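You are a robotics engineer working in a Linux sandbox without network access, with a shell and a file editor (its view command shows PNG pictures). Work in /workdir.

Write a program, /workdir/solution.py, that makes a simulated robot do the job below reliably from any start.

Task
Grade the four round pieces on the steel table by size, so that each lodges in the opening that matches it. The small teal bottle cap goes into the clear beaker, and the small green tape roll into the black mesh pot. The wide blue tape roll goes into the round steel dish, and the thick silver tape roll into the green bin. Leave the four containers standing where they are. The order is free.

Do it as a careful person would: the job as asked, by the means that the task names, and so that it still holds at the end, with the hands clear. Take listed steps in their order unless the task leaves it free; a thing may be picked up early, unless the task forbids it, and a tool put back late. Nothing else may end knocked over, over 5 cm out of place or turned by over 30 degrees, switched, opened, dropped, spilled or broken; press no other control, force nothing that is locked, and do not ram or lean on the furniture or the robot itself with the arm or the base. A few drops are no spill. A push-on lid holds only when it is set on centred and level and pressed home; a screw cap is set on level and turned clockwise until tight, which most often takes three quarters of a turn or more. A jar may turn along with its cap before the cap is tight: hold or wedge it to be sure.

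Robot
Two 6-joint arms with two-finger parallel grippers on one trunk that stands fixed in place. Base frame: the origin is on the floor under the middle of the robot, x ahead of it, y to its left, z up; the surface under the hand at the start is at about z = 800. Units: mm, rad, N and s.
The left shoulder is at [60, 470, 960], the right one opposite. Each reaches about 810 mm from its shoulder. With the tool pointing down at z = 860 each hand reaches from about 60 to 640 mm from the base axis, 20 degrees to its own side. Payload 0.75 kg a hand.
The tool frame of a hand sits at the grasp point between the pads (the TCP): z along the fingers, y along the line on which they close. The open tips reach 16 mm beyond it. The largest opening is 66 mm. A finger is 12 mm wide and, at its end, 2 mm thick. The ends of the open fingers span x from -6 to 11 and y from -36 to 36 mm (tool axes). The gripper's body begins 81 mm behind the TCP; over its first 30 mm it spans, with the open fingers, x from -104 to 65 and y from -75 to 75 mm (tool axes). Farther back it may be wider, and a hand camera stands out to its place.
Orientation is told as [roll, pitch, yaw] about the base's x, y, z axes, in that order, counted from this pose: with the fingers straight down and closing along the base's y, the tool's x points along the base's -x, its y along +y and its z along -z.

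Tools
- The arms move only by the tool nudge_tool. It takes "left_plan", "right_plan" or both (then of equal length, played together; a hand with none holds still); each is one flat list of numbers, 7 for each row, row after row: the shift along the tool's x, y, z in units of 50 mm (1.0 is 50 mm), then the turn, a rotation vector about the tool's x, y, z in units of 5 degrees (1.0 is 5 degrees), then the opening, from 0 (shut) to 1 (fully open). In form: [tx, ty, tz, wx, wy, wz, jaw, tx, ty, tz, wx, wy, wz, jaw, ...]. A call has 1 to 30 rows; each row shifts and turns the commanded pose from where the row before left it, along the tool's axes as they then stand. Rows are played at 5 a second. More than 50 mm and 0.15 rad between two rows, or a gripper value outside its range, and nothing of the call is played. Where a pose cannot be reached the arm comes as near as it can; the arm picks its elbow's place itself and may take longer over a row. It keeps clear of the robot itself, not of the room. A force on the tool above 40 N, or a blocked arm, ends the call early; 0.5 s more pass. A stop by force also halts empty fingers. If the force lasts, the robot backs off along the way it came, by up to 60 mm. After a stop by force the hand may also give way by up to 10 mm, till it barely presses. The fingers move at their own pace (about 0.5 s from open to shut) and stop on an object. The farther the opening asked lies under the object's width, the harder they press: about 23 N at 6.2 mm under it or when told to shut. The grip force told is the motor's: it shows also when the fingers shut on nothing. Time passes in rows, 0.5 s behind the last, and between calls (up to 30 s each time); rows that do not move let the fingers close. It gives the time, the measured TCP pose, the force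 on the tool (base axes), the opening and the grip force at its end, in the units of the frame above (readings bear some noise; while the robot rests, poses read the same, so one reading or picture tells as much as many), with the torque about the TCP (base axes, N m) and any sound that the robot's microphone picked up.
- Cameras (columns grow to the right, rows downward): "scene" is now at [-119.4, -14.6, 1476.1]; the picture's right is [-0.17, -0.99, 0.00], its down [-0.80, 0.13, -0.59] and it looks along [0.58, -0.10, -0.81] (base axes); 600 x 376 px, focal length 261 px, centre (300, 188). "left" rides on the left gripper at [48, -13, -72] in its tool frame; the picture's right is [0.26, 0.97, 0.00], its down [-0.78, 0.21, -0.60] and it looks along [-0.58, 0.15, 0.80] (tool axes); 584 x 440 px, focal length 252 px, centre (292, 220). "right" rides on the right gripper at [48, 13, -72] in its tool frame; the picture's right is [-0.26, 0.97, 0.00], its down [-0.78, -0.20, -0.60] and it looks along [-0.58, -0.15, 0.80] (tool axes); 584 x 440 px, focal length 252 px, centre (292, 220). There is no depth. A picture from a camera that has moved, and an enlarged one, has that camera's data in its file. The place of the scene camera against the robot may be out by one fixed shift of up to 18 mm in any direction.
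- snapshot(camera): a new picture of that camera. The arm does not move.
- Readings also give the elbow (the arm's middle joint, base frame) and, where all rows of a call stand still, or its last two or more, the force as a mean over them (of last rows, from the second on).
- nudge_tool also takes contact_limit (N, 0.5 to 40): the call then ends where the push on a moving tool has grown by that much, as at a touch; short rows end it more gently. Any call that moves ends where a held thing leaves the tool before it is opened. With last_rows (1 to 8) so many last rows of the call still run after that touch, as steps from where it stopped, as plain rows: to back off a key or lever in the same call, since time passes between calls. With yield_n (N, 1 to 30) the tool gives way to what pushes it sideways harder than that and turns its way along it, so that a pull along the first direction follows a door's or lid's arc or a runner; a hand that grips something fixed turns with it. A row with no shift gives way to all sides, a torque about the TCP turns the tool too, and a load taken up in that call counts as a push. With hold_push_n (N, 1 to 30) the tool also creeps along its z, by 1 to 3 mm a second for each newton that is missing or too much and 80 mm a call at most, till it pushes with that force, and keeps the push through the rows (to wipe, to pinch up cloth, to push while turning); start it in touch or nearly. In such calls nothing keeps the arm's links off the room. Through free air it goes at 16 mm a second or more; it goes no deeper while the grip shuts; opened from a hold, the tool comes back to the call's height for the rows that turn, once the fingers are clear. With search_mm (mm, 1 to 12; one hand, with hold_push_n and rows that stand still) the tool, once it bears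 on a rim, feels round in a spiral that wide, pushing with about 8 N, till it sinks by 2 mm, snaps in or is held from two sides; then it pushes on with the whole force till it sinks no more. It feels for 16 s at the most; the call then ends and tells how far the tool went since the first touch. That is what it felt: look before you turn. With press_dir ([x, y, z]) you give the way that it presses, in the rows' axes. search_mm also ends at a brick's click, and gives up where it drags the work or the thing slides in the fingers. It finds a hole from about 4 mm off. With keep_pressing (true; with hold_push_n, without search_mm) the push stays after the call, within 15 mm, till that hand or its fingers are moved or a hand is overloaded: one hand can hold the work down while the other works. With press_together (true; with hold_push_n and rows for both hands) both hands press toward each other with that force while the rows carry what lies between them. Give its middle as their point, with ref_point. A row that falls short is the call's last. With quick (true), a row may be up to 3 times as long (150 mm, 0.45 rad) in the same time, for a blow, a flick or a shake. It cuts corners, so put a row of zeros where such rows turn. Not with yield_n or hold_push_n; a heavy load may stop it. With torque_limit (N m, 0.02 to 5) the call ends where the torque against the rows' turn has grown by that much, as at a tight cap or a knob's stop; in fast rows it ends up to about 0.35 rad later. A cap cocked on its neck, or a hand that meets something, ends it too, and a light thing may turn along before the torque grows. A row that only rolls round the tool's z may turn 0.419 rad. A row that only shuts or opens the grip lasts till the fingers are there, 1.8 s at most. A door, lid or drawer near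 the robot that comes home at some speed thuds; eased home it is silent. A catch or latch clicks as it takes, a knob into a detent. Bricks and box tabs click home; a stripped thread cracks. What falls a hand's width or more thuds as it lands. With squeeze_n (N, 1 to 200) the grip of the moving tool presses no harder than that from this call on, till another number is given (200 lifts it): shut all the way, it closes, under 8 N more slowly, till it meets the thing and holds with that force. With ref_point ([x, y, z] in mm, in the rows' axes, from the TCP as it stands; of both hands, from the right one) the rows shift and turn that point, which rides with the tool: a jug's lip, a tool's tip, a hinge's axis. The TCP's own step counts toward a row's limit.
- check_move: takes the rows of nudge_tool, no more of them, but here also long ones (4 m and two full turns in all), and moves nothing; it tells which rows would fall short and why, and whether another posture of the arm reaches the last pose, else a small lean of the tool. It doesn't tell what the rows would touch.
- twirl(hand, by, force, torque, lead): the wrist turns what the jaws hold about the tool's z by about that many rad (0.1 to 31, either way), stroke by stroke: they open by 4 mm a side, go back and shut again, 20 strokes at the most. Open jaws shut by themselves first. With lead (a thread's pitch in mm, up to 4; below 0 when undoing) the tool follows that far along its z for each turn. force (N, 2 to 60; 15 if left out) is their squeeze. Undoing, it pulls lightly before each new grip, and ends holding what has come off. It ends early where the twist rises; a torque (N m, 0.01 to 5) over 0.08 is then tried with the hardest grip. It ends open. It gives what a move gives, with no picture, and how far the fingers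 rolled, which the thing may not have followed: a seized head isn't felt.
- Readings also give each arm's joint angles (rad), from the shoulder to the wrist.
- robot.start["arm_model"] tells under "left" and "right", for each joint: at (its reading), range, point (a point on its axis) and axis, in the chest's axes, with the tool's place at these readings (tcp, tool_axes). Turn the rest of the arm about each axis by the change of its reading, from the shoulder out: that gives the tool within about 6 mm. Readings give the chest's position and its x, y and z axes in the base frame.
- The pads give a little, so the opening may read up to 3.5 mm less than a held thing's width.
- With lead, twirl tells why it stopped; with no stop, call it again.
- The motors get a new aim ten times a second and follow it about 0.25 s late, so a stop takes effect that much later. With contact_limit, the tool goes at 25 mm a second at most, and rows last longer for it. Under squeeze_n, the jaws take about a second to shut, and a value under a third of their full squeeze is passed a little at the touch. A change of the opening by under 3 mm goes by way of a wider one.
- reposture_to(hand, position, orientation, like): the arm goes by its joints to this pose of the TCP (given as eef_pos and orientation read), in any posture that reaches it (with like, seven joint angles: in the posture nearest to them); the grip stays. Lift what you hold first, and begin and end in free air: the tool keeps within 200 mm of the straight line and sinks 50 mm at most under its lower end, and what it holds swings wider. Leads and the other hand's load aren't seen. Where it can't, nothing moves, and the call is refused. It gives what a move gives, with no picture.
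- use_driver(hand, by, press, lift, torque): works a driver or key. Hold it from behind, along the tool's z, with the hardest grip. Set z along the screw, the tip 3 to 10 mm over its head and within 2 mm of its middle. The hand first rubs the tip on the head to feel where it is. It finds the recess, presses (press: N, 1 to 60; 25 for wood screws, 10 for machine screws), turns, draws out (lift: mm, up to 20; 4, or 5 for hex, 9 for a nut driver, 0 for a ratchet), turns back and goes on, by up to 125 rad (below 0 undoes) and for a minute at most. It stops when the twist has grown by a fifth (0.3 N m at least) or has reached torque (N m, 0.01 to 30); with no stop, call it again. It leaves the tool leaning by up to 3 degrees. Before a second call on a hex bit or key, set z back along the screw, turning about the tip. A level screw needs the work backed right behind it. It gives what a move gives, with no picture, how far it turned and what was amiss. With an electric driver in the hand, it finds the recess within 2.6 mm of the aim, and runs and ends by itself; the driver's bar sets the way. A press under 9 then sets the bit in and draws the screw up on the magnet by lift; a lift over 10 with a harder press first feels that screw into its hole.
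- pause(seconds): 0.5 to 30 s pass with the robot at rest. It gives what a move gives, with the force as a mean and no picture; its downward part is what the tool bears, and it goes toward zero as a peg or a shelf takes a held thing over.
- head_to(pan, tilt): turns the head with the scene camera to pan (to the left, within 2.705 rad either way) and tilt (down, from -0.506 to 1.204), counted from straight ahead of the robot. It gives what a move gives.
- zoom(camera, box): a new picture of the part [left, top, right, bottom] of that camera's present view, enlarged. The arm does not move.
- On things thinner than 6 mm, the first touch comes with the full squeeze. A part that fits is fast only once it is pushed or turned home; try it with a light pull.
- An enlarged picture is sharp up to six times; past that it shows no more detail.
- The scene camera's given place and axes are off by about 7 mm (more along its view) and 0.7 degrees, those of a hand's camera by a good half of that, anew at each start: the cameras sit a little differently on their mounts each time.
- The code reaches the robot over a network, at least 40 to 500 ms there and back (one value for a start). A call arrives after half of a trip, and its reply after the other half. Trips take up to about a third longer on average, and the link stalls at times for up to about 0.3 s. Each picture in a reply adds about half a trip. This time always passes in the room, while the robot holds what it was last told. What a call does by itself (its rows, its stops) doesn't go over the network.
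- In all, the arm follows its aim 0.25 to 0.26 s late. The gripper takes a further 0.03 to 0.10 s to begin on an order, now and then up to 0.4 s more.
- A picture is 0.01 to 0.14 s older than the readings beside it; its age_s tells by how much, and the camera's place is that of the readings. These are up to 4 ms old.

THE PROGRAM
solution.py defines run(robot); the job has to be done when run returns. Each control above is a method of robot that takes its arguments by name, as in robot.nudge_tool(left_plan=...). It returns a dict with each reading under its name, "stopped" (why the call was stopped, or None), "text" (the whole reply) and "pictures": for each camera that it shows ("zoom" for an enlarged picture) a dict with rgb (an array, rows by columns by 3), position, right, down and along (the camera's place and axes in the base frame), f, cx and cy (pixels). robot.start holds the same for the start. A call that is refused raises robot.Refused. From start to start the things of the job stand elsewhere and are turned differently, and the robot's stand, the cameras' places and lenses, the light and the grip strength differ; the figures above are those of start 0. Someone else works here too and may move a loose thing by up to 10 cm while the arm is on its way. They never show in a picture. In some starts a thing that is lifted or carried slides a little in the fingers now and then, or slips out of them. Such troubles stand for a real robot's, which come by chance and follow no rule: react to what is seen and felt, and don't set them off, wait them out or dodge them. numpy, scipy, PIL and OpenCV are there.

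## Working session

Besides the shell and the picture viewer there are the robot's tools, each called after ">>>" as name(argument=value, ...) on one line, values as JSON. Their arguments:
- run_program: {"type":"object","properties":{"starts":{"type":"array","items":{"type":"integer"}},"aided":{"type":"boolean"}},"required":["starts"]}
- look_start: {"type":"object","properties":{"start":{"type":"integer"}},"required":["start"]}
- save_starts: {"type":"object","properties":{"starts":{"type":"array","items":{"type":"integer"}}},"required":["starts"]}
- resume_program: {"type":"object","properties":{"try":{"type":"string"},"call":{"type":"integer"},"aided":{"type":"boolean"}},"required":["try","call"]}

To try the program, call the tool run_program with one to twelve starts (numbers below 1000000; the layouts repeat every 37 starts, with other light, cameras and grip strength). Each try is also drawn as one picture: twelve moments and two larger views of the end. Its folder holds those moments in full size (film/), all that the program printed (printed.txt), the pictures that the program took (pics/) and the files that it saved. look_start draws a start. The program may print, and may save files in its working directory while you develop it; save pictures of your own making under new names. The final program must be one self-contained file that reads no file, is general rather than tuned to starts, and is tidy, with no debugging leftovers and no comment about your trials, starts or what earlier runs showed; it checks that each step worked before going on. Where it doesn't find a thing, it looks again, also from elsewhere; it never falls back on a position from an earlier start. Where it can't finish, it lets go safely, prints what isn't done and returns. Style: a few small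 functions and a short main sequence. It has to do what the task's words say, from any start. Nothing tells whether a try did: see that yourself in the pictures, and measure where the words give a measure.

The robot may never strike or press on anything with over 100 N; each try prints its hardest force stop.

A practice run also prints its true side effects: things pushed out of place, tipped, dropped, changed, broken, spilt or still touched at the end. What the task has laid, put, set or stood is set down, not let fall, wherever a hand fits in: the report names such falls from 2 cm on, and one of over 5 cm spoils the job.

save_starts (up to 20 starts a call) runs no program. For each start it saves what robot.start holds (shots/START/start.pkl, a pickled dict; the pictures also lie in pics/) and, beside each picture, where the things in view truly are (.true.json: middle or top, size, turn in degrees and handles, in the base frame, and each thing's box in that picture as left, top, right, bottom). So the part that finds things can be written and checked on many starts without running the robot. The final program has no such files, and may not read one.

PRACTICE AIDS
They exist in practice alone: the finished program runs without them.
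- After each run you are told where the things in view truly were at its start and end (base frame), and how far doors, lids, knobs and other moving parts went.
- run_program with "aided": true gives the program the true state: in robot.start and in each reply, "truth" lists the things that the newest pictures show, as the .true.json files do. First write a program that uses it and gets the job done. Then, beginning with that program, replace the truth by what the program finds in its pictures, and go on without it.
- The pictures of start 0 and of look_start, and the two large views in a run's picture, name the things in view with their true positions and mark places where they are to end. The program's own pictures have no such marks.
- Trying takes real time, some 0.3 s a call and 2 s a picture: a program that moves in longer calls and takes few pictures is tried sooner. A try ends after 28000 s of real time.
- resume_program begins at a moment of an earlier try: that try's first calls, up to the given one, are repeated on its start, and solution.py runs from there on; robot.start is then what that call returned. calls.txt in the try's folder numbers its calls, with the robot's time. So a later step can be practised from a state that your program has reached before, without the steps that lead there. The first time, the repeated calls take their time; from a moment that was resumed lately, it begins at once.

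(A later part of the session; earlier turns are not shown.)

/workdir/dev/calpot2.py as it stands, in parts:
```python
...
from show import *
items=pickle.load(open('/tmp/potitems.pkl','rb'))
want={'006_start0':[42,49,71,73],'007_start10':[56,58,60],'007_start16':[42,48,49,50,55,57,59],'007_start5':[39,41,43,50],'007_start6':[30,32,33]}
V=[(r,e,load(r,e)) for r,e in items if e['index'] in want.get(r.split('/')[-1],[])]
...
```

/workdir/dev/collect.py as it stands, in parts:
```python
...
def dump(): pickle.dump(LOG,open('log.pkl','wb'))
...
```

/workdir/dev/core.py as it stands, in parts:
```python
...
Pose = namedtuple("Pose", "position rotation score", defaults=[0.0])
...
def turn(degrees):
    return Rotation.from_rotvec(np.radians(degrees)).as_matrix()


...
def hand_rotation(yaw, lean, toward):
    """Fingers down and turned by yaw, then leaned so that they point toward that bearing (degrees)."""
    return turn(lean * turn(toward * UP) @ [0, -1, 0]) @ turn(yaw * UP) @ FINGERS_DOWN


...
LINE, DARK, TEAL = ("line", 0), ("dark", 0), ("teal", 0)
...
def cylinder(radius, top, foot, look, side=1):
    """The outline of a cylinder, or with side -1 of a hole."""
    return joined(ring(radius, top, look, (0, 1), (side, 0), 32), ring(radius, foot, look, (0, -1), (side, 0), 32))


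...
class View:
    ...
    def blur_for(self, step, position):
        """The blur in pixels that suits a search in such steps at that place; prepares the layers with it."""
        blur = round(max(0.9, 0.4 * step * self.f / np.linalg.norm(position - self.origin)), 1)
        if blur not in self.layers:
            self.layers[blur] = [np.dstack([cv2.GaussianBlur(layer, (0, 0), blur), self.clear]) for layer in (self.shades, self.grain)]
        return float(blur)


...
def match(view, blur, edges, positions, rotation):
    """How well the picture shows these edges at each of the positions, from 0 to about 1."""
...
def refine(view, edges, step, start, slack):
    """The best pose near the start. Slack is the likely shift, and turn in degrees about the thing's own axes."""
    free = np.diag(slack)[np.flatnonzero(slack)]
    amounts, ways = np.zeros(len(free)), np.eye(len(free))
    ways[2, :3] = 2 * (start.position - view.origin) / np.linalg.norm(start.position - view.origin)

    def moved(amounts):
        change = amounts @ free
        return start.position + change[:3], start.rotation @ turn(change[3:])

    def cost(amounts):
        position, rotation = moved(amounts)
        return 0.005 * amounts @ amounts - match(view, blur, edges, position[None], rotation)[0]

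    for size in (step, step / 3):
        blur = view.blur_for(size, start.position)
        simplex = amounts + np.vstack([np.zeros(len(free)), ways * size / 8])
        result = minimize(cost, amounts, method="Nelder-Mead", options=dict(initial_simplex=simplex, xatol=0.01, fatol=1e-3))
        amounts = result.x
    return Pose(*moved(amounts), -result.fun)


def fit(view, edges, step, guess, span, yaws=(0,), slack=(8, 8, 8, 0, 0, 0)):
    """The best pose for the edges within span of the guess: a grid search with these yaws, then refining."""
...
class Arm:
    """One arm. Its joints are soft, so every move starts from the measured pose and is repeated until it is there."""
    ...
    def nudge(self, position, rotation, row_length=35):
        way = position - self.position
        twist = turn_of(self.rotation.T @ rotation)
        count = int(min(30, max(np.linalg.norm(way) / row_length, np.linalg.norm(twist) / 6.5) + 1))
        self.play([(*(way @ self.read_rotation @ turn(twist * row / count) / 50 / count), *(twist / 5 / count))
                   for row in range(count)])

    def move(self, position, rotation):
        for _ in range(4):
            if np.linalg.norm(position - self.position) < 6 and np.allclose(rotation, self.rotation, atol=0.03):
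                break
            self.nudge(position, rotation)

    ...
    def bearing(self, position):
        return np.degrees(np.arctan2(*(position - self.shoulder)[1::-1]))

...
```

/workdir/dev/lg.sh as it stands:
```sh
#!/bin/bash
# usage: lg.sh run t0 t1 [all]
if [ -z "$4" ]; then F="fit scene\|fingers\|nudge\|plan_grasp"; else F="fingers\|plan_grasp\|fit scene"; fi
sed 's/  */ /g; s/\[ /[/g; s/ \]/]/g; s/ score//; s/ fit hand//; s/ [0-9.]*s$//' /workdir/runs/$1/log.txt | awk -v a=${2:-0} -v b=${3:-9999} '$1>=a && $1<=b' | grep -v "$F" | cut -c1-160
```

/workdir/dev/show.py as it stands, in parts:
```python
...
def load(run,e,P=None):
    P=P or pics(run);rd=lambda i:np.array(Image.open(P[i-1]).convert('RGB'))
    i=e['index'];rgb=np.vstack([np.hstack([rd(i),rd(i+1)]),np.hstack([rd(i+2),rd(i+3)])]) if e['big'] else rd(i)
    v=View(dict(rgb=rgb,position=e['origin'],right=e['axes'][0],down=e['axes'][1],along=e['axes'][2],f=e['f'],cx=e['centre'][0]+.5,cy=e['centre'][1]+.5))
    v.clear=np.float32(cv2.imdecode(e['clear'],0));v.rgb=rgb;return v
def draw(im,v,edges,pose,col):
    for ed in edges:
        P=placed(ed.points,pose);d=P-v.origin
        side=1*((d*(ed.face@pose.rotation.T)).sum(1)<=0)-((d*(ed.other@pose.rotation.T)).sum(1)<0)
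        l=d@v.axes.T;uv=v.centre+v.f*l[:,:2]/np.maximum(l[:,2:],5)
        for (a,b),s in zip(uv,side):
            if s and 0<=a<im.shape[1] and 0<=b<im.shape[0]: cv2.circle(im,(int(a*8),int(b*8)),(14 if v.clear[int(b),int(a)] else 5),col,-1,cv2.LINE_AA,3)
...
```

View /tmp/a.png

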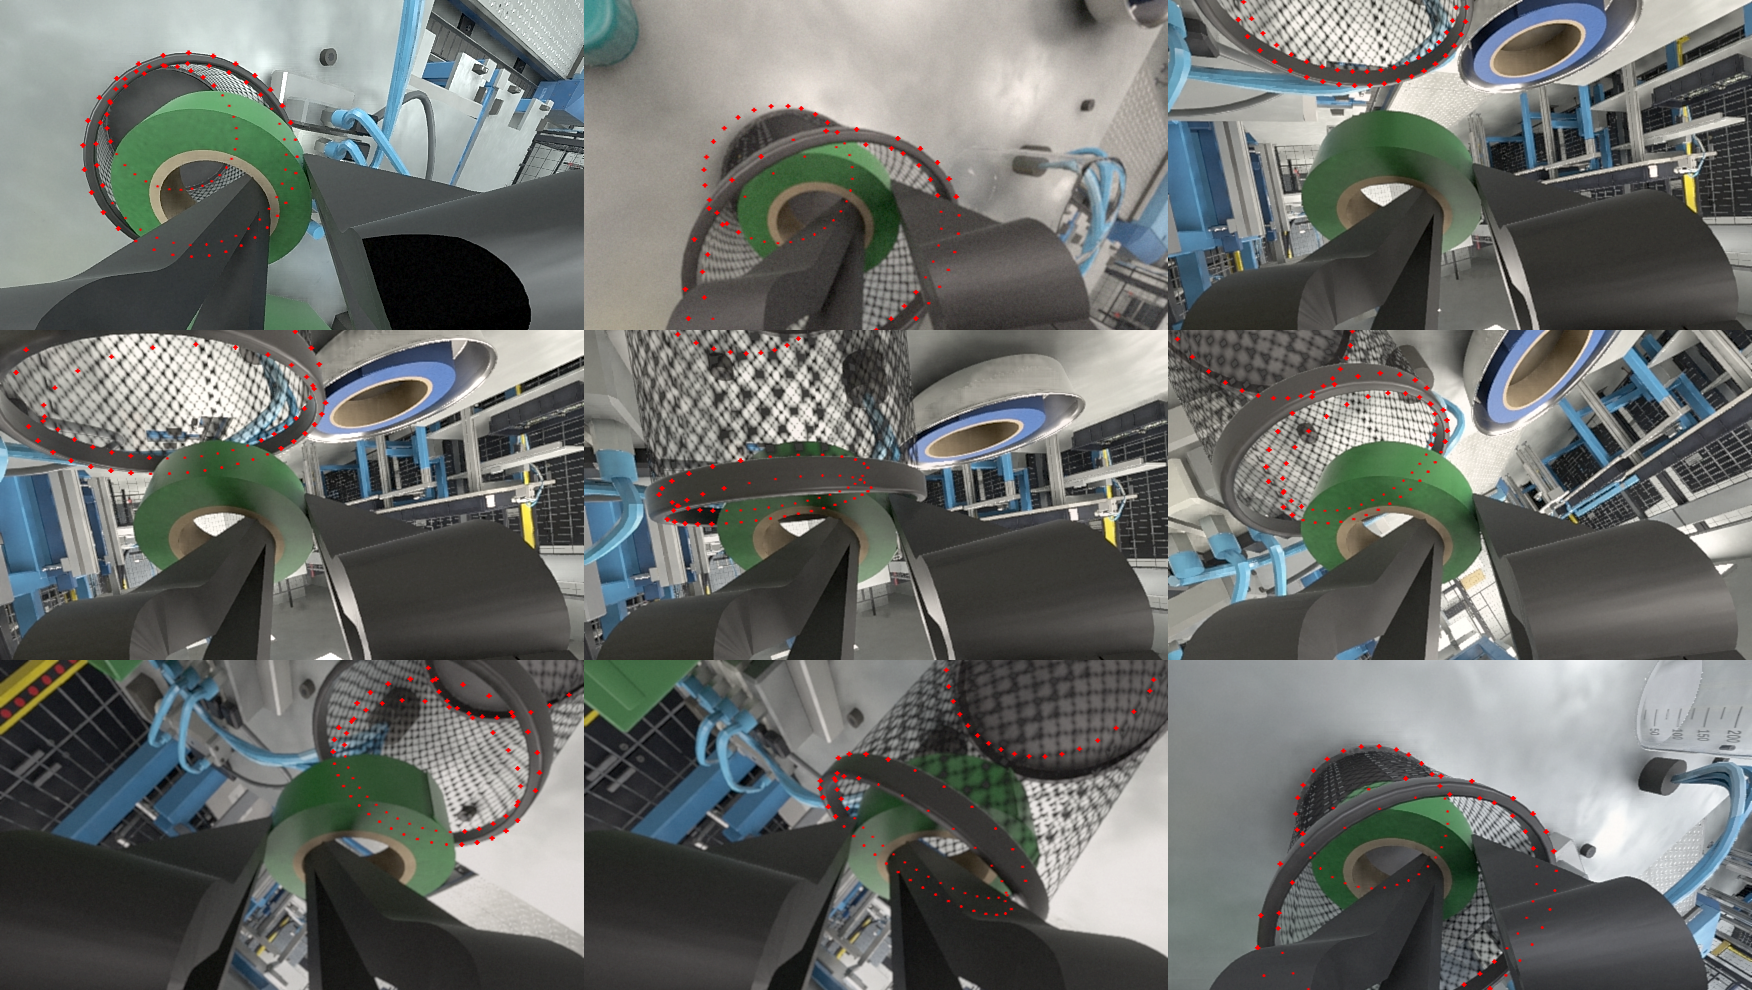

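```bash
cd /workdir/dev; cat > calpot3.py <<'EOF'
import pickle,sys
from show import *
items=pickle.load(open('/tmp/potitems.pkl','rb'))
want={'006_start0':[42,49,71,73],'007_start10':[56,58,60],'007_start16':[42,48,49,50,55,57,59],'007_start5':[39,41,43,50],'007_start6':[30,32,33]}
V=[(r,e,load(r,e)) for r,e in items if e['index'] in want.get(r.split('/')[-1],[])]
for r,e,v in V:
    k=int(round(float(sys.argv[1])*v.f/np.linalg.norm(e['result'][0]-v.origin)/2))*2+1
    v.shades[...,0]=cv2.morphologyEx(v.shades[...,0].copy(),cv2.MORPH_CLOSE,cv2.getStructuringElement(cv2.MORPH_ELLIPSE,(k,k)));v.k=k
def model(p):
    ro,a,b,ri,c,d=p
    return [cylinder(ro,a,b,DARK),cylinder(ri,c,d,DARK,-1),cylinder(ro,a,b,LINE)]
p=np.array([40,-.5,-8,37.5,-.5,-8])
poses=[Pose(*e['result']) for r,e,v in V]
for it in range(3):
    poses=[fit(v,model(p),2.5,q,(15,15,12)) for (r,e,v),q in zip(V,poses)]
    print(np.round([q.score for q in poses],2),np.mean([q.score for q in poses]))
    def cost(x):
        m=model(np.r_[40,x]);return -np.mean([match(v,v.blur_for(.8,q.position),m,q.position[None],q.rotation)[0] for (r,e,v),q in zip(V,poses)])
    res=minimize(cost,p[1:],method='Nelder-Mead',options=dict(initial_simplex=p[1:]+np.vstack([np.zeros(5),np.eye(5)]),xatol=.05,fatol=1e-4));p=np.r_[40,res.x];print(p.round(1),-res.fun)
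for k in range(3):
    print(k,np.round([match(v,v.blur_for(.8,q.position),[model(p)[k]],q.position[None],q.rotation)[0] for (r,e,v),q in zip(V,poses)],2))
for (r,e,v),q in zip(V,poses):
    t=[t for t in e['truth'] or [] if t['name']=='pen pot']
    print(r[-12:],e['index'],v.k,(q.position-e['result'][0]).round(1),(q.position-np.r_[t[0]['centre'][:2],898]).round(1) if t else '')
ims=[]
for (r,e,v),q in zip(V,poses):
    if (r[-2:],e['index']) in [('16',48),('16',49),('16',50),('16',59),('t5',41),('t5',43),('t6',33),('t0',73),('10',60)]:
        im=np.uint8(np.clip(v.shades[...,:1]*60+150,0,255)).repeat(3,2).copy();draw(im,v,model(p),q,(255,0,0));ims.append(im[:330])
Image.fromarray(np.vstack([np.hstack(ims[k:k+3]) for k in range(0,9,3)])).save('/tmp/a.png')
EOF
time python calpot3.py 2
```

```text
[0.67 0.56 0.59 0.62 0.57 0.63 0.45 0.49 0.55 0.37 0.36 0.54 0.34 0.31
 0.53 0.44 0.37 0.42 0.75 0.57 0.52] 0.5070495734702036
[40.  -0.5 -7.9 37.5 -1.1 -6.8] 0.5164691209793091
[0.67 0.56 0.59 0.62 0.58 0.63 0.46 0.53 0.58 0.36 0.36 0.55 0.34 0.33
 0.54 0.46 0.36 0.45 0.75 0.56 0.54] 0.5161055895831165
[40.  -0.5 -7.9 37.4 -1.2 -6.5] 0.5169838666915894
[0.67 0.56 0.59 0.63 0.58 0.63 0.45 0.53 0.58 0.36 0.36 0.55 0.34 0.31
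 0.54 0.42 0.36 0.45 0.75 0.56 0.54] 0.5129815058486593
[40.  -0.5 -7.9 37.4 -1.2 -6.5] 0.5131787061691284
0 [0.51 0.44 0.45 0.45 0.47 0.53 0.36 0.47 0.46 0.35 0.36 0.49 0.2  0.29
 0.42 0.38 0.33 0.4  0.6  0.36 0.41]
1 [0.55 0.22 0.24 0.34 0.45 0.29 0.34 0.39 0.43 0.3  0.16 0.44 0.32 0.24
 0.4  0.32 0.26 0.31 0.45 0.21 0.49]
2 [0.9  0.94 0.95 1.   0.79 0.99 0.58 0.7  0.8  0.43 0.51 0.7  0.47 0.36
 0.77 0.55 0.45 0.62 1.16 1.01 0.66]
s/006_start0 42 5 [-1.5  0.8  4.5] [-3.1 -5.7  2.5]
s/006_start0 49 5 [ 0.4 -0.5 -4.1] [-4.4 -2.   4. ]
s/006_start0 71 5 [-1.2  1.5 10.5] [-3.7 -2.4  3.5]
s/006_start0 73 5 [-1.5  1.3  1.2] [-3.5 -2.4  2.8]
/007_start10 56 3 [-1.2 -1.4  3.7] [15.2 -7.1 -7.5]
/007_start10 58 5 [-1.1  0.6  3.6] [ 1.4 -3.6 -1.5]
/007_start10 60 7 [-7.6  1.2  5. ] [-3.8 -1.6  4.3]
/007_start16 42 3 [-7.2 -7.9  7.2] [-7.4  9.5 10.3]
/007_start16 48 5 [-6.2 -3.2  3.7] [-0.3 20.   0.8]
/007_start16 49 5 [-15.4   3.4   7.5] [-12.1  14.    5.7]
/007_start16 50 5 [15. -1. -2.] [20.9  6.  -0.3]
/007_start16 55 3 [ 4.4  0.7 -1.3] [-9.2 11.  10.3]
/007_start16 57 5 [ 0.3 -4.5 -1.3] [-5.6  9.6  2.3]
/007_start16 59 5 [-2.5  0.7  1.2] [-11.5  12.    7.5]
s/007_start5 39 3 [-0.5 -0.4  1.2] [ 1.9  0.5 -6.7]
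s/007_start5 41 5 [-7.2 -0.6  3.2] [ 1.8  1.6 -2.2]
s/007_start5 43 7 [ 5.  -5.2 -1.6] [ 6.3 -7.6 -7.5]
s/007_start5 50 5 [-7.1 -0.9  3.1] [ 2.1  0.9 -3.2]
s/007_start6 30 5 [-1.3 -0.5  4.4] [-1. -1.  4.]
s/007_start6 32 5 [-1.3  0.5  3.6] [-1.  -1.4  5.7]
s/007_start6 33 7 [-1.2  0.3  2.3] [ 0.1 -2.6  4.8]
real	0m11.234s
user	0m10.269s
sys	0m0.950s
```

View /tmp/a.png

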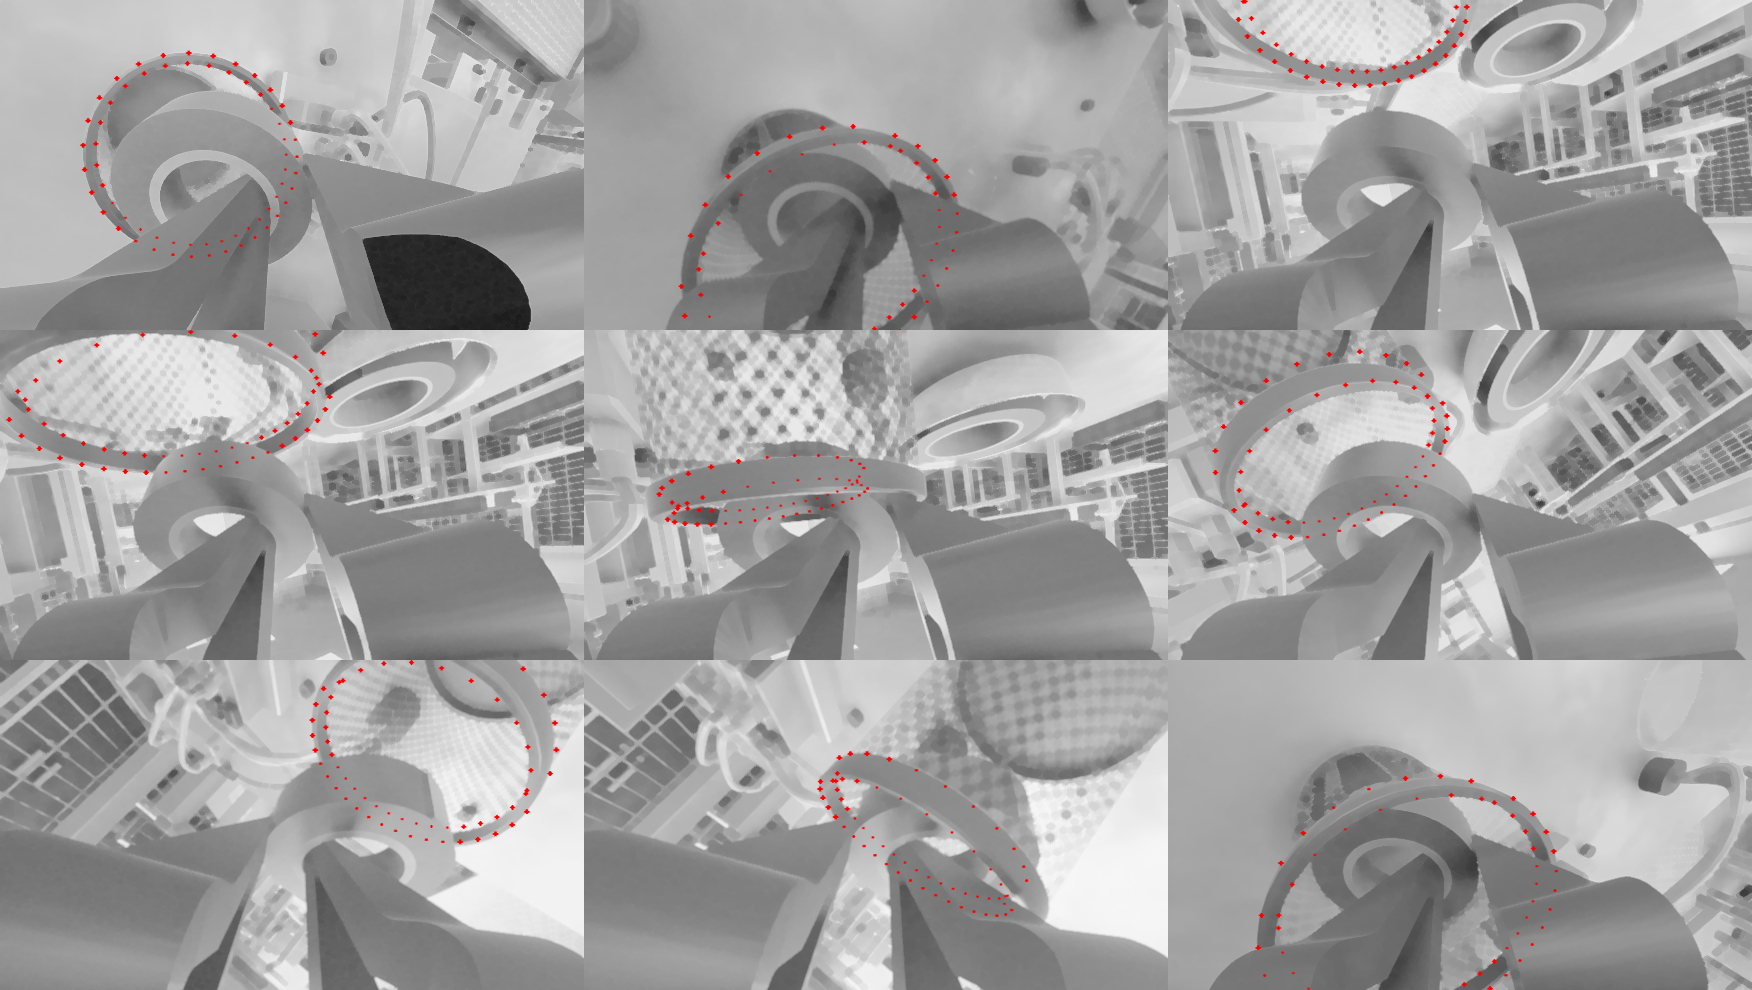

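```bash
cd /workdir/dev; sed -i 's/poses=\[fit(v,model(p),2.5,q,(15,15,12))/poses=[fit(v,model(p),2.5,q,(15,15,12),slack=(8,8,8,6,6,0))/; s/v.k,(q.position/v.k,turn_of(q.rotation).round(1),(q.position/' calpot3.py; time python calpot3.py 2; python calpot3.py 0.1 | head -9; python calpot3.py 2 > /dev/null
```

```text
[0.71 0.56 0.6  0.63 0.66 0.63 0.56 0.54 0.57 0.42 0.41 0.6  0.35 0.36
 0.56 0.54 0.38 0.49 0.75 0.57 0.52] 0.5426940034530179
[40.  -0.5 -8.  37.3 -1.8 -6.4] 0.5571017861366272
[0.72 0.56 0.6  0.63 0.69 0.63 0.57 0.58 0.62 0.48 0.39 0.62 0.42 0.42
 0.58 0.58 0.38 0.55 0.76 0.56 0.54] 0.5661811769824288
[40.  -0.5 -8.  37.3 -1.8 -6.4] 0.5668891072273254
[0.72 0.56 0.6  0.63 0.69 0.63 0.57 0.58 0.63 0.48 0.39 0.62 0.42 0.42
 0.58 0.58 0.4  0.55 0.76 0.56 0.54] 0.5675645822697453
[40.  -0.5 -8.  37.3 -1.9 -6.4] 0.5681948661804199
0 [0.54 0.43 0.44 0.48 0.59 0.53 0.35 0.48 0.53 0.39 0.4  0.52 0.3  0.28
 0.44 0.45 0.36 0.41 0.6  0.36 0.44]
1 [0.55 0.21 0.25 0.33 0.51 0.29 0.39 0.47 0.54 0.42 0.11 0.52 0.42 0.37
 0.45 0.48 0.25 0.48 0.45 0.21 0.45]
2 [1.   0.95 1.   0.99 0.94 0.99 0.86 0.74 0.77 0.59 0.59 0.79 0.5  0.59
 0.82 0.77 0.52 0.73 1.17 1.02 0.68]
s/006_start0 42 5 [-2.9  2.1 -0. ] [-1.2  0.7  6.5] [-2.8 -5.7  4.5]
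s/006_start0 49 5 [ 3.2  1.9 -0.1] [ 0.5 -0.6 -4.5] [-4.3 -2.2  3.6]
s/006_start0 71 5 [-1.4  0.4  0. ] [-1.1  1.7 10.3] [-3.7 -2.2  3.3]
s/006_start0 73 5 [-0.1  2.7 -0. ] [-1.1  1.5  0.9] [-3.2 -2.2  2.5]
/007_start10 56 3 [-7.5 -3.4 -0. ] [-5.8 -3.1  9.7] [10.7 -8.8 -1.5]
/007_start10 58 5 [-0.1  3.2  0. ] [-0.8  0.7  3.6] [ 1.8 -3.6 -1.5]
/007_start10 60 7 [ 1.2 -4.8  0. ] [-8.1  0.8  4.3] [-4.3 -2.   3.5]
/007_start16 42 3 [ 2.1 -1.5  0. ] [-3.9 -6.   3.8] [-4.  11.4  6.9]
/007_start16 48 5 [5.9 5.2 0. ] [-12.7 -11.7   9.4] [-6.9 11.4  6.5]
/007_start16 49 5 [2.8 0.9 0. ] [-13.1   2.    7. ] [-9.8 12.5  5.2]
/007_start16 50 5 [2.2 2.  0. ] [ 6.1 -2.8  0.8] [11.9  4.3  2.5]
/007_start16 55 3 [ 3.2 -0.8  0. ] [ 8.1  2.4 -4.6] [-5.4 12.7  7.1]
/007_start16 57 5 [2.6 2.3 0.1] [-5.1 -2.5  4.7] [-11.   11.7   8.3]
/007_start16 59 5 [3.  1.3 0. ] [-2.1 -0.6  2.4] [-11.   10.8   8.7]
s/007_start5 39 3 [ 2.3 -0.7  0. ] [-2.1  1.6  4.3] [ 0.3  2.4 -3.6]
s/007_start5 41 5 [ 4.  -1.2  0. ] [-8.6 -1.6  4. ] [ 0.5  0.6 -1.3]
s/007_start5 43 7 [-2.1  3.2 -0.1] [ 2.5 -2.9 -2.4] [ 3.8 -5.3 -8.2]
s/007_start5 50 5 [ 3.8 -1.5 -0. ] [-9.3 -1.8  4.3] [-0.  -0.1 -2. ]
s/007_start6 30 5 [0.3 2.3 0. ] [-1.  -0.5  4.5] [-0.8 -1.1  4.1]
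s/007_start6 32 5 [ 0.6  1.1 -0. ] [-1.2  0.5  4.2] [-0.9 -1.4  6.2]
s/007_start6 33 7 [2.3 0.9 0. ] [-1.1 -0.2  2.1] [ 0.2 -3.1  4.6]
[0.69 0.58 0.61 0.66 0.66 0.65 0.47 0.53 0.55 0.45 0.4  0.58 0.34 0.35
 0.56 0.55 0.39 0.49 0.77 0.57 0.51] 0.5411291118214981
[40.  -0.5 -8.  37.4 -0.9 -6.2] 0.5505132675170898
[0.69 0.58 0.62 0.66 0.7  0.65 0.53 0.56 0.58 0.51 0.41 0.61 0.38 0.35
 0.57 0.57 0.42 0.55 0.78 0.57 0.51] 0.5612463831881859
[40.  -0.5 -8.  37.4 -1.  -6.2] 0.5631213188171387
[0.7  0.58 0.62 0.66 0.7  0.65 0.57 0.56 0.59 0.48 0.46 0.61 0.38 0.35
 0.57 0.57 0.43 0.54 0.79 0.57 0.51] 0.5650562542976971
[40.  -0.5 -8.  37.3 -1.2 -6.2] 0.567158043384552
real	0m15.861s
user	0m15.129s
sys	0m0.835s
```

View /tmp/a.png

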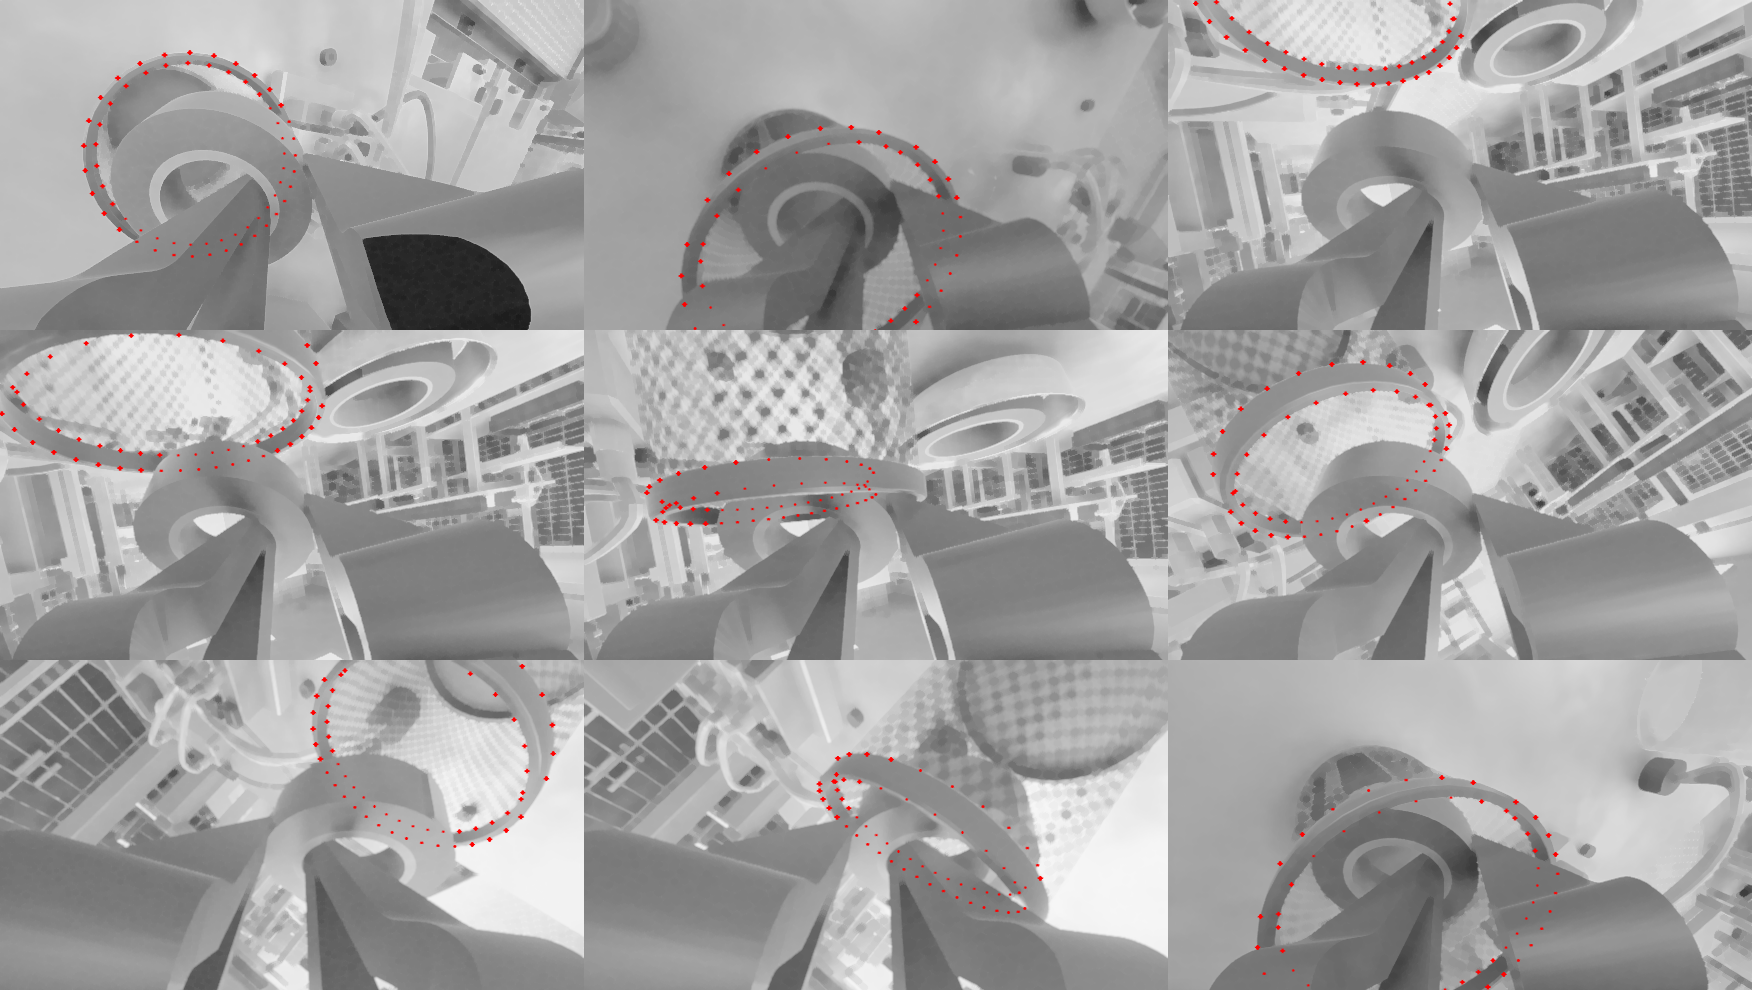

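```bash
cd /workdir/dev; ./lg.sh 007_start16 199 282 all | grep -v "survey\|place$" | cut -c1-125; for r in 007_start6 007_start10 007_start5 007_start16; do grep -A2 let_go /workdir/runs/$r/log.txt | grep nudge | sed 's/  */ /g' | cut -c1-120; echo; done
```

```text
199.8 #133 nudge r 1 [385.3 -55.8 987.6] [0. -20.7 45.4] F [1.1 2.3 -6.6] open 13.5 
199.8 #133 first_sight pot
202.1 #134 nudge r 6 [583.8 -86.1 1019.4] [2.1 -42.5 32.8] F [-18.3 -13.1 -4.8] open 13.5 
203.2 #135 nudge r 1 [589.7 -87. 997.1] [0. -40.9 34.1] F [-13.7 -11.6 -2.3] open 13.5 
203.2 #136 pic42 green roll 0.44 [601.3 -106.1 995.2] moved [-2.8 -0.6 1.9] vs true [-9.7 4.9 -7.8]
203.2 #136 pic42 pot 0.46 [638.8 -27.6 901.1] moved [5.1 9.5 5.2] vs true [-0.2 17.4 3.1]
203.2 #136 shift [7.4 13.6 4.1] skew [0.1 1. 3.1] mount [0.2 2. -2.4]
203.2 #136 home_in pot
206.1 #137 nudge r 4 [629.1 -16.3 1003.8] [24.1 -57.5 5.6] F [-18.7 -16.9 -2.6] open 13.5 
207.5 #138 nudge r 1 [625.3 -11.2 994.6] [24.6 -57.4 5.6] F [11.9 12.1 0.9] open 13.5 
208.6 #139 nudge r 1 [623.1 -11.7 992.] [23.8 -56.5 6.6] F [1.1 1.9 -7.8] open 13.5 
209.7 #140 nudge r 1 [623.1 -12.4 1007.8] [25. -57.8 5.5] F [22.8 20.9 0.4] open 13.5 
211.1 #141 nudge r 2 [622.2 -13.5 990.7] [25.2 -58.1 5.4] F [18. 18. -0.5] open 13.5 
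212.2 #142 nudge r 1 [624. -16.6 987.6] [25.7 -57.9 5.] F [-2.8 -2.1 -4.1] open 13.5 
213.3 #143 nudge r 1 [625.6 -18.5 989.1] [25.3 -58.2 4.6] F [-12. -12.5 -4.8] open 13.5 
214.6 #144 nudge r 1 [624.2 -14.4 994.7] [25.7 -58.1 4.9] F [-12.6 -12.6 -0.3] open 13.5 
214.6 #144 SETBACK home_in something is in the way over the pot
214.6 #144 SETBACK place something is in the way over the pot
215.7 #145 nudge r 1 [623.6 -14.5 994.8] [25.1 -57.7 5.5] F [-12.7 -12.3 -5.1] open 13.5 
216.8 #146 nudge r 1 [624.1 -13.9 1004.7] [25.6 -57.6 5.] F [-13. -10.7 -4.9] open 13.5 
221.2 #147 nudge r 17 [249.8 -450. 1118.9] [2.3 -2.1 -2.7] F [7.2 1.9 3.9] open 13.5 
222.3 #148 nudge r 1 [245.6 -452.6 1118.7] [0.1 -1.1 -3.3] F [-6.7 -2.1 -10.4] open 13.5 
222.3 #152 first_sight pot
233.5 #153 nudge r 15 [586.9 -90.6 990.9] [-1.6 -44.1 35.1] F [-16. -11.3 -3.1] open 13.5 
234.6 #154 nudge r 1 [587.3 -81.1 994.2] [-0.4 -46.2 34.8] F [9.1 7.4 4.1] open 13.5 
234.6 #155 pic47 green roll 0.43 [598.8 -99.8 992.3] moved [0.2 -0.2 0.1] vs true [-11.2 5.2 -11.7]
234.6 #155 pic47 pot 0.47 [636.4 -30. 904.5] moved [-2.4 -2.4 3.4] vs true [-2.6 15. 6.5]
234.6 #155 shift [5. 11.3 7.5] skew [0.1 1. 3.1] mount [0.2 2. -2.4]
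234.6 #155 home_in pot
237.4 #156 nudge r 3 [619.6 -19.5 1007.1] [-0.1 -61. 34.1] F [-16.4 -16.8 -0.7] open 13.5 
238.9 #157 nudge r 2 [621.6 -13.8 987.6] [0. -61.9 34.] F [3.4 3. 4.7] open 13.5 
240.0 #158 nudge r 1 [616.9 -14.6 972.5] [-0.2 -60.4 34.8] F [5.8 7.2 1.3] open 13.5 
240.0 #159 pic48 green roll 0.45 [629.3 -33.4 970.5] moved [0.5 0.1 -0.] vs true [-15.7 5.6 -19.5]
240.0 #159 pic48 pot 0.43 [644.9 -21.8 895.1] moved [8.5 8.2 -9.4] vs true [5.9 23.2 -2.9]
242.3 #160 nudge r 2 [627.1 -9. 947.7] [-0.1 -60.6 34.3] F [-16.2 -15.1 2.7] open 13.5 
243.4 #161 nudge r 1 [629.6 -7.1 950.5] [0.6 -62. 33.7] F [3.6 4. 5.3] open 13.5 
244.6 #162 nudge r 1 [627.9 -8.8 942.4] [0.5 -61.1 33.9] F [2.5 5.4 2.4] open 13.5 
244.6 #163 pic49 green roll 0.43 [639.3 -27.8 939.8] moved [-0.7 -0.1 0.] vs true [-16.7 6.2 -20.2]
244.6 #163 pic49 pot 0.31 [642.4 -34.5 896.2] moved [-2.5 -12.7 1.] vs true [3.4 10.5 -1.8]
246.6 #164 nudge r 1 [625.6 -18.9 920.] [-0.9 -59.4 35.4] F [15.4 19.2 -3.4] open 13.5 
246.6 #165 pic50 green roll 0.38 [637.7 -37.9 918.5] moved [0.5 0.1 -0.] vs true [-16.3 6.1 -18.5]
246.6 #165 pic50 pot 0.23 [647.8 -40. 899.7] moved [5.5 -5.5 3.5] vs true [5.8 7. -2.3]
246.6 #165 SETBACK home_in the pot is no longer under the hand
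246.6 #165 SETBACK place the pot is no longer under the hand
249.1 #166 nudge r 3 [626.6 -23. 990.1] [-0.8 -58.3 35.1] F [-0.9 -0.6 -7.5] open 13.5 
250.3 #167 nudge r 1 [625. -21.4 1000.8] [-1. -58.9 35.2] F [9.7 8.6 -3.9] open 13.5 
254.6 #168 nudge r 17 [251.6 -455.9 1122.] [3.2 -3.2 -2.5] F [7.6 1.1 3.8] open 13.5 
255.7 #169 nudge r 1 [245.1 -451.8 1120.9] [0.4 -1.5 -3.3] F [-4.3 -1. -4.7] open 13.5 
255.7 #173 first_sight pot
266.7 #174 nudge r 15 [583.6 -91.8 983.7] [-1.5 -43.7 34.7] F [-15.4 -11.5 -1.8] open 13.5 
267.8 #175 nudge r 1 [587.8 -83.6 998.1] [0.1 -46.1 34.1] F [-17.4 -12.1 -2.3] open 13.5 
267.8 #176 pic55 green roll 0.43 [599.5 -102.8 997.8] moved [-0.3 -0.2 0.5] vs true [-11.5 4.2 -12.2]
267.8 #176 pic55 pot 0.48 [629.5 -37.7 909.7] moved [-10.5 -4.9 5.2] vs true [-13.5 10.3 11.7]
267.8 #176 shift [-5.6 6.3 12.7] skew [0.1 1. 3.1] mount [0.2 2. -2.4]
267.8 #176 home_in pot
270.9 #177 nudge r 5 [623.5 -21.3 1011.6] [36.6 -46.2 -11.9] F [-21.2 -18.8 -5.] open 13.5 
272.1 #178 nudge r 1 [622.4 -21.3 990.] [36. -45.9 -11.7] F [11.3 8.7 3.4] open 13.5 
272.1 #179 pic56 green roll 0.52 [627. -41.1 978.8] moved [0.3 0.3 -0.4] vs true [-13. 4.9 -20.2]
272.1 #179 pic56 pot 0.43 [631.1 -33.4 906.6] moved [1.7 4.2 -3.] vs true [-11.9 14.6 8.6]
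274.3 #180 nudge r 2 [622.3 -19.5 977.8] [37.2 -46.4 -12.2] F [3.2 3.1 4.1] open 13.5 
275.5 #181 nudge r 1 [620.9 -17.2 964.9] [37. -46.1 -12.3] F [4.6 2.7 4.6] open 13.5 
275.5 #182 pic57 green roll 0.55 [625.6 -36.9 954.] moved [0. -0. 0.1] vs true [-13.4 4.1 -21.]
275.5 #182 pic57 pot 0.32 [637.1 -33.8 901.6] moved [6. -0.4 -5.] vs true [-5.9 14.2 3.6]
277.5 #183 nudge r 1 [623.7 -17.1 948.8] [36. -45.2 -11.] F [-21.7 -17.6 -2.5] open 13.5 
277.5 #184 pic58 green roll 0.56 [628.6 -36.8 939.3] moved [-0.4 0.2 0.4] vs true [-13.4 4.2 -19.7]
277.5 #184 pic58 pot 0.30 [634.7 -36.9 904.1] moved [-2.4 -3.1 2.4] vs true [-8.3 11.1 6.1]
279.6 #185 nudge r 1 [627.6 -20.3 947.2] [36.3 -45.9 -11.7] F [9.3 9.4 2.8] open 13.5 
279.6 #186 pic59 green roll 0.56 [632.1 -39.9 936.7] moved [-0.1 -0. -0.] vs true [-13.9 5.1 -20.3]
279.6 #186 pic59 pot 0.29 [634.1 -36.7 904.3] moved [-0.6 0.3 0.3] vs true [-8.9 11.3 6.3]
279.6 #186 SETBACK home_in the pot is no longer under the hand
279.6 #186 SETBACK place the pot is no longer under the hand
282.0 #187 nudge r 2 [628.8 -20.4 992.2] [34.9 -45.1 -10.9] F [-8.2 -7.9 -7.5] open 13.5 
 64.9 #46 nudge r 3 [ 525.8 -492.4 852.1] [ 0.7 -4. 85.7] F [-4.7 1. 1.2] open 33.2 
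 66.4 #47 nudge r 4 [ 524.8 -492.7 959.6] [ 3.2 -4.1 85.7] F [-3.2 -0.3 -8.9] open 33.2 
128.3 #91 nudge l 3 [522.2 71.3 833.2] [ 0.5 -25. -36.4] F [-12.5 11.7 8.3] open 27.5 
130.0 #92 nudge l 5 [521.9 72.9 947.2] [ 0.9 -21.8 -36.8] F [ 0. -0.3 -7.8] open 28.0 
195.7 #138 nudge r 3 [ 534.9 -268.7 881.5] [ 27.4 0.6 -24.5] F [-4.5 -2. 7.1] open 18.0 
197.0 #139 nudge r 3 [ 532.7 -268.4 956.3] [ 25.5 3.1 -24.6] F [-1.9 0.3 -9.2] open 23.5 
246.6 #178 nudge r 3 [598.3 -73.5 905.5] [ 5.4 -44.5 31.5] F [ 1. -0.2 6.4] open 43.2 
247.9 #179 nudge r 3 [594.6 -75.9 947.5] [ 4.9 -41.3 31.8] F [-2.2 -3.4 -8.6] open 46.2 

141.9 #105 nudge r 3 [ 589.5 -343.4 851. ] [ 1.8 -4.5 85.3] F [-3.1 -0.4 0.4] open 33.1 
143.5 #106 nudge r 4 [ 588.5 -343.8 959.9] [ 3.9 -4. 85.4] F [-3.3 -1.9 -7.5] open 33.1 
201.4 #147 nudge l 3 [605.4 205.1 843.6] [ 2.2 -26.5 -21.8] F [-1.5 0.9 4.3] open 28.1 
203.0 #148 nudge l 4 [603.1 206. 953.3] [ 2.4 -23.8 -21.9] F [-3.1 1.4 -8.6] open 28.1 
267.8 #195 nudge r 3 [468.5 -26.6 884.7] [ 30.5 4.9 -41. ] F [4.5 4.4 4.5] open 19.8 
269.2 #196 nudge r 3 [460.8 -34.5 932.7] [ 28.6 5.2 -41.2] F [-1.1 -0.8 -8.7] open 22.8 
366.3 #266 nudge l 3 [586.8 11.1 906.3] [ 3.3 -56.2 -43.8] F [-0.6 -1.1 6. ] open 46.2 
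367.7 #267 nudge l 3 [584.1 13.3 942.6] [ 2.8 -52.9 -43.3] F [-2.8 2.1 -9. ] open 46.2 

 62.0 #48 nudge r 3 [ 537.4 -237.8 847.3] [ 3. -10. -18.2] F [-4. -0.9 -0.9] open 33.3 
 63.5 #49 nudge r 4 [ 527.9 -245.3 942.7] [ 1.5 -8.9 -18.1] F [ 0.7 0.5 -7.9] open 33.3 
121.5 #103 nudge l 3 [567.9 209.1 831.4] [ -1.5 -19. -37.5] F [0.6 1.4 9. ] open 27.7 
123.2 #104 nudge l 5 [566.4 208.7 953.3] [ -2.4 -16.1 -37.5] F [-1.4 -0.5 -8.6] open 27.7 
311.3 #242 nudge l 3 [329.8 -67.6 822.5] [ 0.9 -23.8 -61.1] F [-0.7 1.8 3.1] open 23.2 
313.0 #243 nudge l 5 [329.9 -66.5 956.2] [ 1.1 -21.4 -61.1] F [-2.1 1.8 -8.8] open 23.2 
361.3 #281 nudge l 3 [484. -25.3 902.8] [ 1. -39.2 -50.2] F [-10.1 12.5 7.6] open 46.3 
362.6 #282 nudge l 3 [481.1 -23.1 936.3] [ 0.3 -34.7 -49.3] F [-1.8 1.6 -8. ] open 46.3 

 82.6 #58 nudge r 3 [ 616.8 -400.4 857.9] [ 7.9 -13.8 -29.7] F [7.3 0.7 3. ] open 33.3 
 84.3 #59 nudge r 4 [ 615.9 -400.6 962.8] [ 6.5 -12.2 -29.4] F [-0.6 -0.1 -7.8] open 33.3 
157.8 #107 nudge l 3 [693.8 89.1 855.2] [ -3.2 -60. -25.4] F [-6.5 5.2 3.4] open 28.2 
159.5 #108 nudge l 4 [692.7 90.1 948.5] [ -2. -57.1 -26.4] F [-4.6 2.7 -8.2] open 28.2 
405.4 #262 nudge r 3 [387.4 -55.1 824.2] [ -0.1 -21.2 45.5] F [-0.5 -2.4 3.2] open 23.4 
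407.3 #263 nudge r 5 [386.9 -57. 958.3] [ -0.7 -18.6 45.4] F [-0.5 -0.3 -7.9] open 23.4 
472.4 #301 nudge l 3 [529.7 106.2 899.1] [ -1.7 -25.3 -37. ] F [ 2.9 -2. 1.6] open 40.5 
474.1 #302 nudge l 3 [526.9 107.9 952.7] [ -1.5 -22. -37.2] F [ -3.4 2. -10.3] open 40.8 
```

```bash
cd /workdir/runs/007_start16; ls; sed -n 135,146p calls.txt | cut -c1-400; cd /workdir/dev; cat handerr.py | head -40; python - <<'EOF'
import pickle
s=pickle.load(open('/workdir/shots/0/start.pkl','rb'))
print(s.keys());print(s['arm_model']['right'])
EOF
```

```text
calls.txt
film
film.png
log.pkl
log.txt
pics
printed.txt
solution.py
135 203.2 s nudge_tool
136 203.7 s snapshot
137 206.1 s nudge_tool
138 207.5 s nudge_tool
139 208.6 s nudge_tool
140 209.7 s nudge_tool
141 211.1 s nudge_tool
142 212.2 s nudge_tool
143 213.3 s nudge_tool
144 214.6 s nudge_tool
145 215.7 s nudge_tool
146 216.8 s nudge_tool
from fit import *
import fit
RG=[['masking tape',56,825,'chroma','far'],['masking tape',56,800,'chroma','near'],['masking tape',41.2,825,'chroma','all'],
['insulating tape',31,819,'chroma','far'],['insulating tape',31,800,'chroma','near'],['insulating tape',21,819,'chroma','all'],
['duct tape',41,848,'chroma','all'],['duct tape',57.5,848,'edge','far'],['lid',18.8,823.5,'chroma','far'],['lid',19.6,800,'chroma','near'],
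['lab beaker',34.6,894,'dark','all'],['pen pot',40,896,'edge','far'],['pen pot',39,800,'edge','near'],['steel parts dish',73,842,'edge','far']]
out=[]
for s in map(int,sys.argv[1:]):
    G=pickle.load(open(f'/workdir/runs/005_start{s}/log.pkl','rb'))
    H=[e for e in G if e['tag'] not in('scene','tile','binzoom')]
    prev={}
    for e in H:
        c=e['cam'];h='left' if np.linalg.norm(c['position']-e['r']['left_eef_pos'])<120 else 'right'
        mx=np.max([x['cam']['rgb'].mean(-1) for x in H if np.linalg.norm(x['cam']['position']-x['r'][h+'_eef_pos'])<120],0)
        mask=cv2.dilate(cv2.morphologyEx((mx<115).astype('uint8'),cv2.MORPH_OPEN,np.ones((7,7))),np.ones((11,11)))>0
        T={t['name']:centre(t) for t in e['truth']}
        L=gaussian_filter(logim(c['rgb']),(1,1,0));C=L-L.mean(-1,keepdims=True)
        gm=lambda A:np.sqrt(sum(g**2 for k in range(A.shape[-1]) for g in np.gradient(A[...,k])))
        E={'chroma':np.tanh(gm(C)/.05),'edge':np.tanh(gm(L[...,1:2])/.1)*.4};E['dark']=E['edge']*2
        for k in E:E[k][mask]=0;E[k]=gaussian_filter(E[k],2)-gaussian_filter(E[k],8);E[k][[0,-1]]=0;E[k][:,[0,-1]]=0
        cands=[]
        PS=[(g[3],P[ok]) for g in RG if g[0] in T for P,ok in [ringpts(c,T[g[0]],g[1],g[2],g[4])]]
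        PS={k:np.vstack([P for kk,P in PS if kk==k]+[np.zeros((0,3))]) for k in E}
        rng=np.random.default_rng(0);X=rng.normal(size=(1500,6))*[4,4,4,2.5,2.5,2]
        def sc(x):
            cc=corr(c,x);t=0
            for k,P in PS.items():
                uv=proj(cc,P).astype(int);t+=E[k][np.clip(uv[:,1],0,439),np.clip(uv[:,0],0,583)].sum()
            return t
        for it in range(4):
            v=np.array([sc(x) for x in X]);B=X[np.argsort(-v)[:15]];X=np.repeat(B,20,0)+rng.normal(size=(300,6))*np.array([3,3,3,1,1,1])*.7**it
        x,obs,r,_=calib(c,e['truth'],B[0],Ws=(6,4,3,2),mask=mask,rings=RG,prior=(6,6,6,5,5,5))
        p,R=pose(e['r'],h);Rc=Rot.from_rotvec(np.radians(x[3:])).as_matrix()
        tcp=c['position']+x[:3]+Rc@(p-c['position'])-p
        d=p[:2]-[60,470 if h=='left' else -470];d/=np.linalg.norm(d);A=np.array([[d[0],d[1],0],[-d[1],d[0],0],[0,0,1]])
        n=len(np.concatenate(r));nob=len({o[0][0] for o in obs if len(o[1])>12})
        print(s,h[0],e['tag'][:8].ljust(8),int(p[2]),'tilt',int(np.degrees(np.arccos(-R[2,2]))),'tcp(rad,lat,z)',np.round(A@tcp).astype(int),'rot',np.round(A@x[3:],1),n,nob,'rms %.1f'%np.sqrt(np.mean(np.concatenate(r)**2)))
        out.append((s,h,e,x))
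pickle.dump(out,open('/workdir/dev/hands_%s.pkl'%sys.argv[1],'wb'))
dict_keys(['stopped', 'text', 'clock', 'left_eef_pos', 'left_orientation', 'left_ft_force', 'left_wrist_torque', 'left_opening', 'left_finger_force', 'left_joint angles', 'left_elbow', 'right_eef_pos', 'right_orientation', 'right_ft_force', 'right_wrist_torque', 'right_opening', 'right_finger_force', 'right_joint angles', 'right_elbow', 'chest position', 'chest axes', 'head pan, tilt', 'pictures', 'arm_model'])
{'at': [0.36565, -0.02094, 0.0, 1.42192, 0.0, 1.75074, 0.36582], 'range': [[-3.05433, 3.05433], [-1.81514, 1.22173], [0.0, 0.0], [0.03491, 3.10669], [-3.05433, 3.05433], [-1.8326, 2.19911], [-3.05433, 3.05433]], 'point': [[60.0, -470.0, -48.0], [60.0, -470.0, 0.0], [60.0, -470.0, 0.0], [109.7, -451.0, 301.2], [293.8, -380.5, 335.0], [385.9, -345.2, 351.8], [384.9, -345.6, 247.1]], 'axis': [[0.0, 0.0, 1.0], [-0.3576, 0.9339, 0.0], [0.0, 0.0, 0.0], [-0.3576, 0.9339, 0.0], [0.9205, 0.3525, 0.1689], [-0.3576, 0.9339, -0.0001], [-0.0095, -0.0037, -0.9999]], 'slides': [False, False, False, False, False, False, False], 'tcp': [384.1, -346.0, 152.1], 'tool_axes': [[-1.0, 0.001, 0.0087], [0.001, 1.0, -0.0037], [-0.0087, -0.0037, -1.0]]}
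```

```bash
cd /workdir/dev; cat > exp_tail.py <<'EOF'

import pickle as _pk
def run(robot):
    rng = np.random.default_rng(1); LOG = []
    class P:
        start = robot.start; Refused = robot.Refused; last = robot.start
        def nudge_tool(s, **kw):
            r = robot.nudge_tool(**kw); LOG.append(({k: v for k, v in s.last.items() if k not in ('pictures', 'truth')}, kw, {k: v for k, v in r.items() if k not in ('pictures', 'truth')})); s.last = r; return r
    arm = Arm(P(), 'right')
    for pos, lean in (((400, -350, 1000), 0), ((560, -250, 1000), 30), ((625, -15, 1000), 58)):
        pos = np.array(pos, float); b = arm.bearing(pos); rot = hand_rotation(b + 20, lean, b)
        arm.move(pos, rot)
        for i in range(30):
            size = rng.choice([2, 5, 12])
            way = rng.normal(size=3) * size + 0.3 * (pos - arm.position)
            way[:2] -= max(0, (arm.position + way - pos)[:2] @ (pos - arm.shoulder)[:2] / np.linalg.norm((pos - arm.shoulder)[:2])) * (pos - arm.shoulder)[:2] / np.linalg.norm((pos - arm.shoulder)[:2])
            arm.nudge(arm.position + way, turn(rng.normal(size=3) * size / 8) @ (rot if i % 3 else arm.rotation))
    _pk.dump((LOG, {k: v for k, v in robot.start.items() if k != 'pictures'}), open('log.pkl', 'wb'))
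EOF
cat core.py exp_tail.py > ../solution.py
```

```text
(no output)
```

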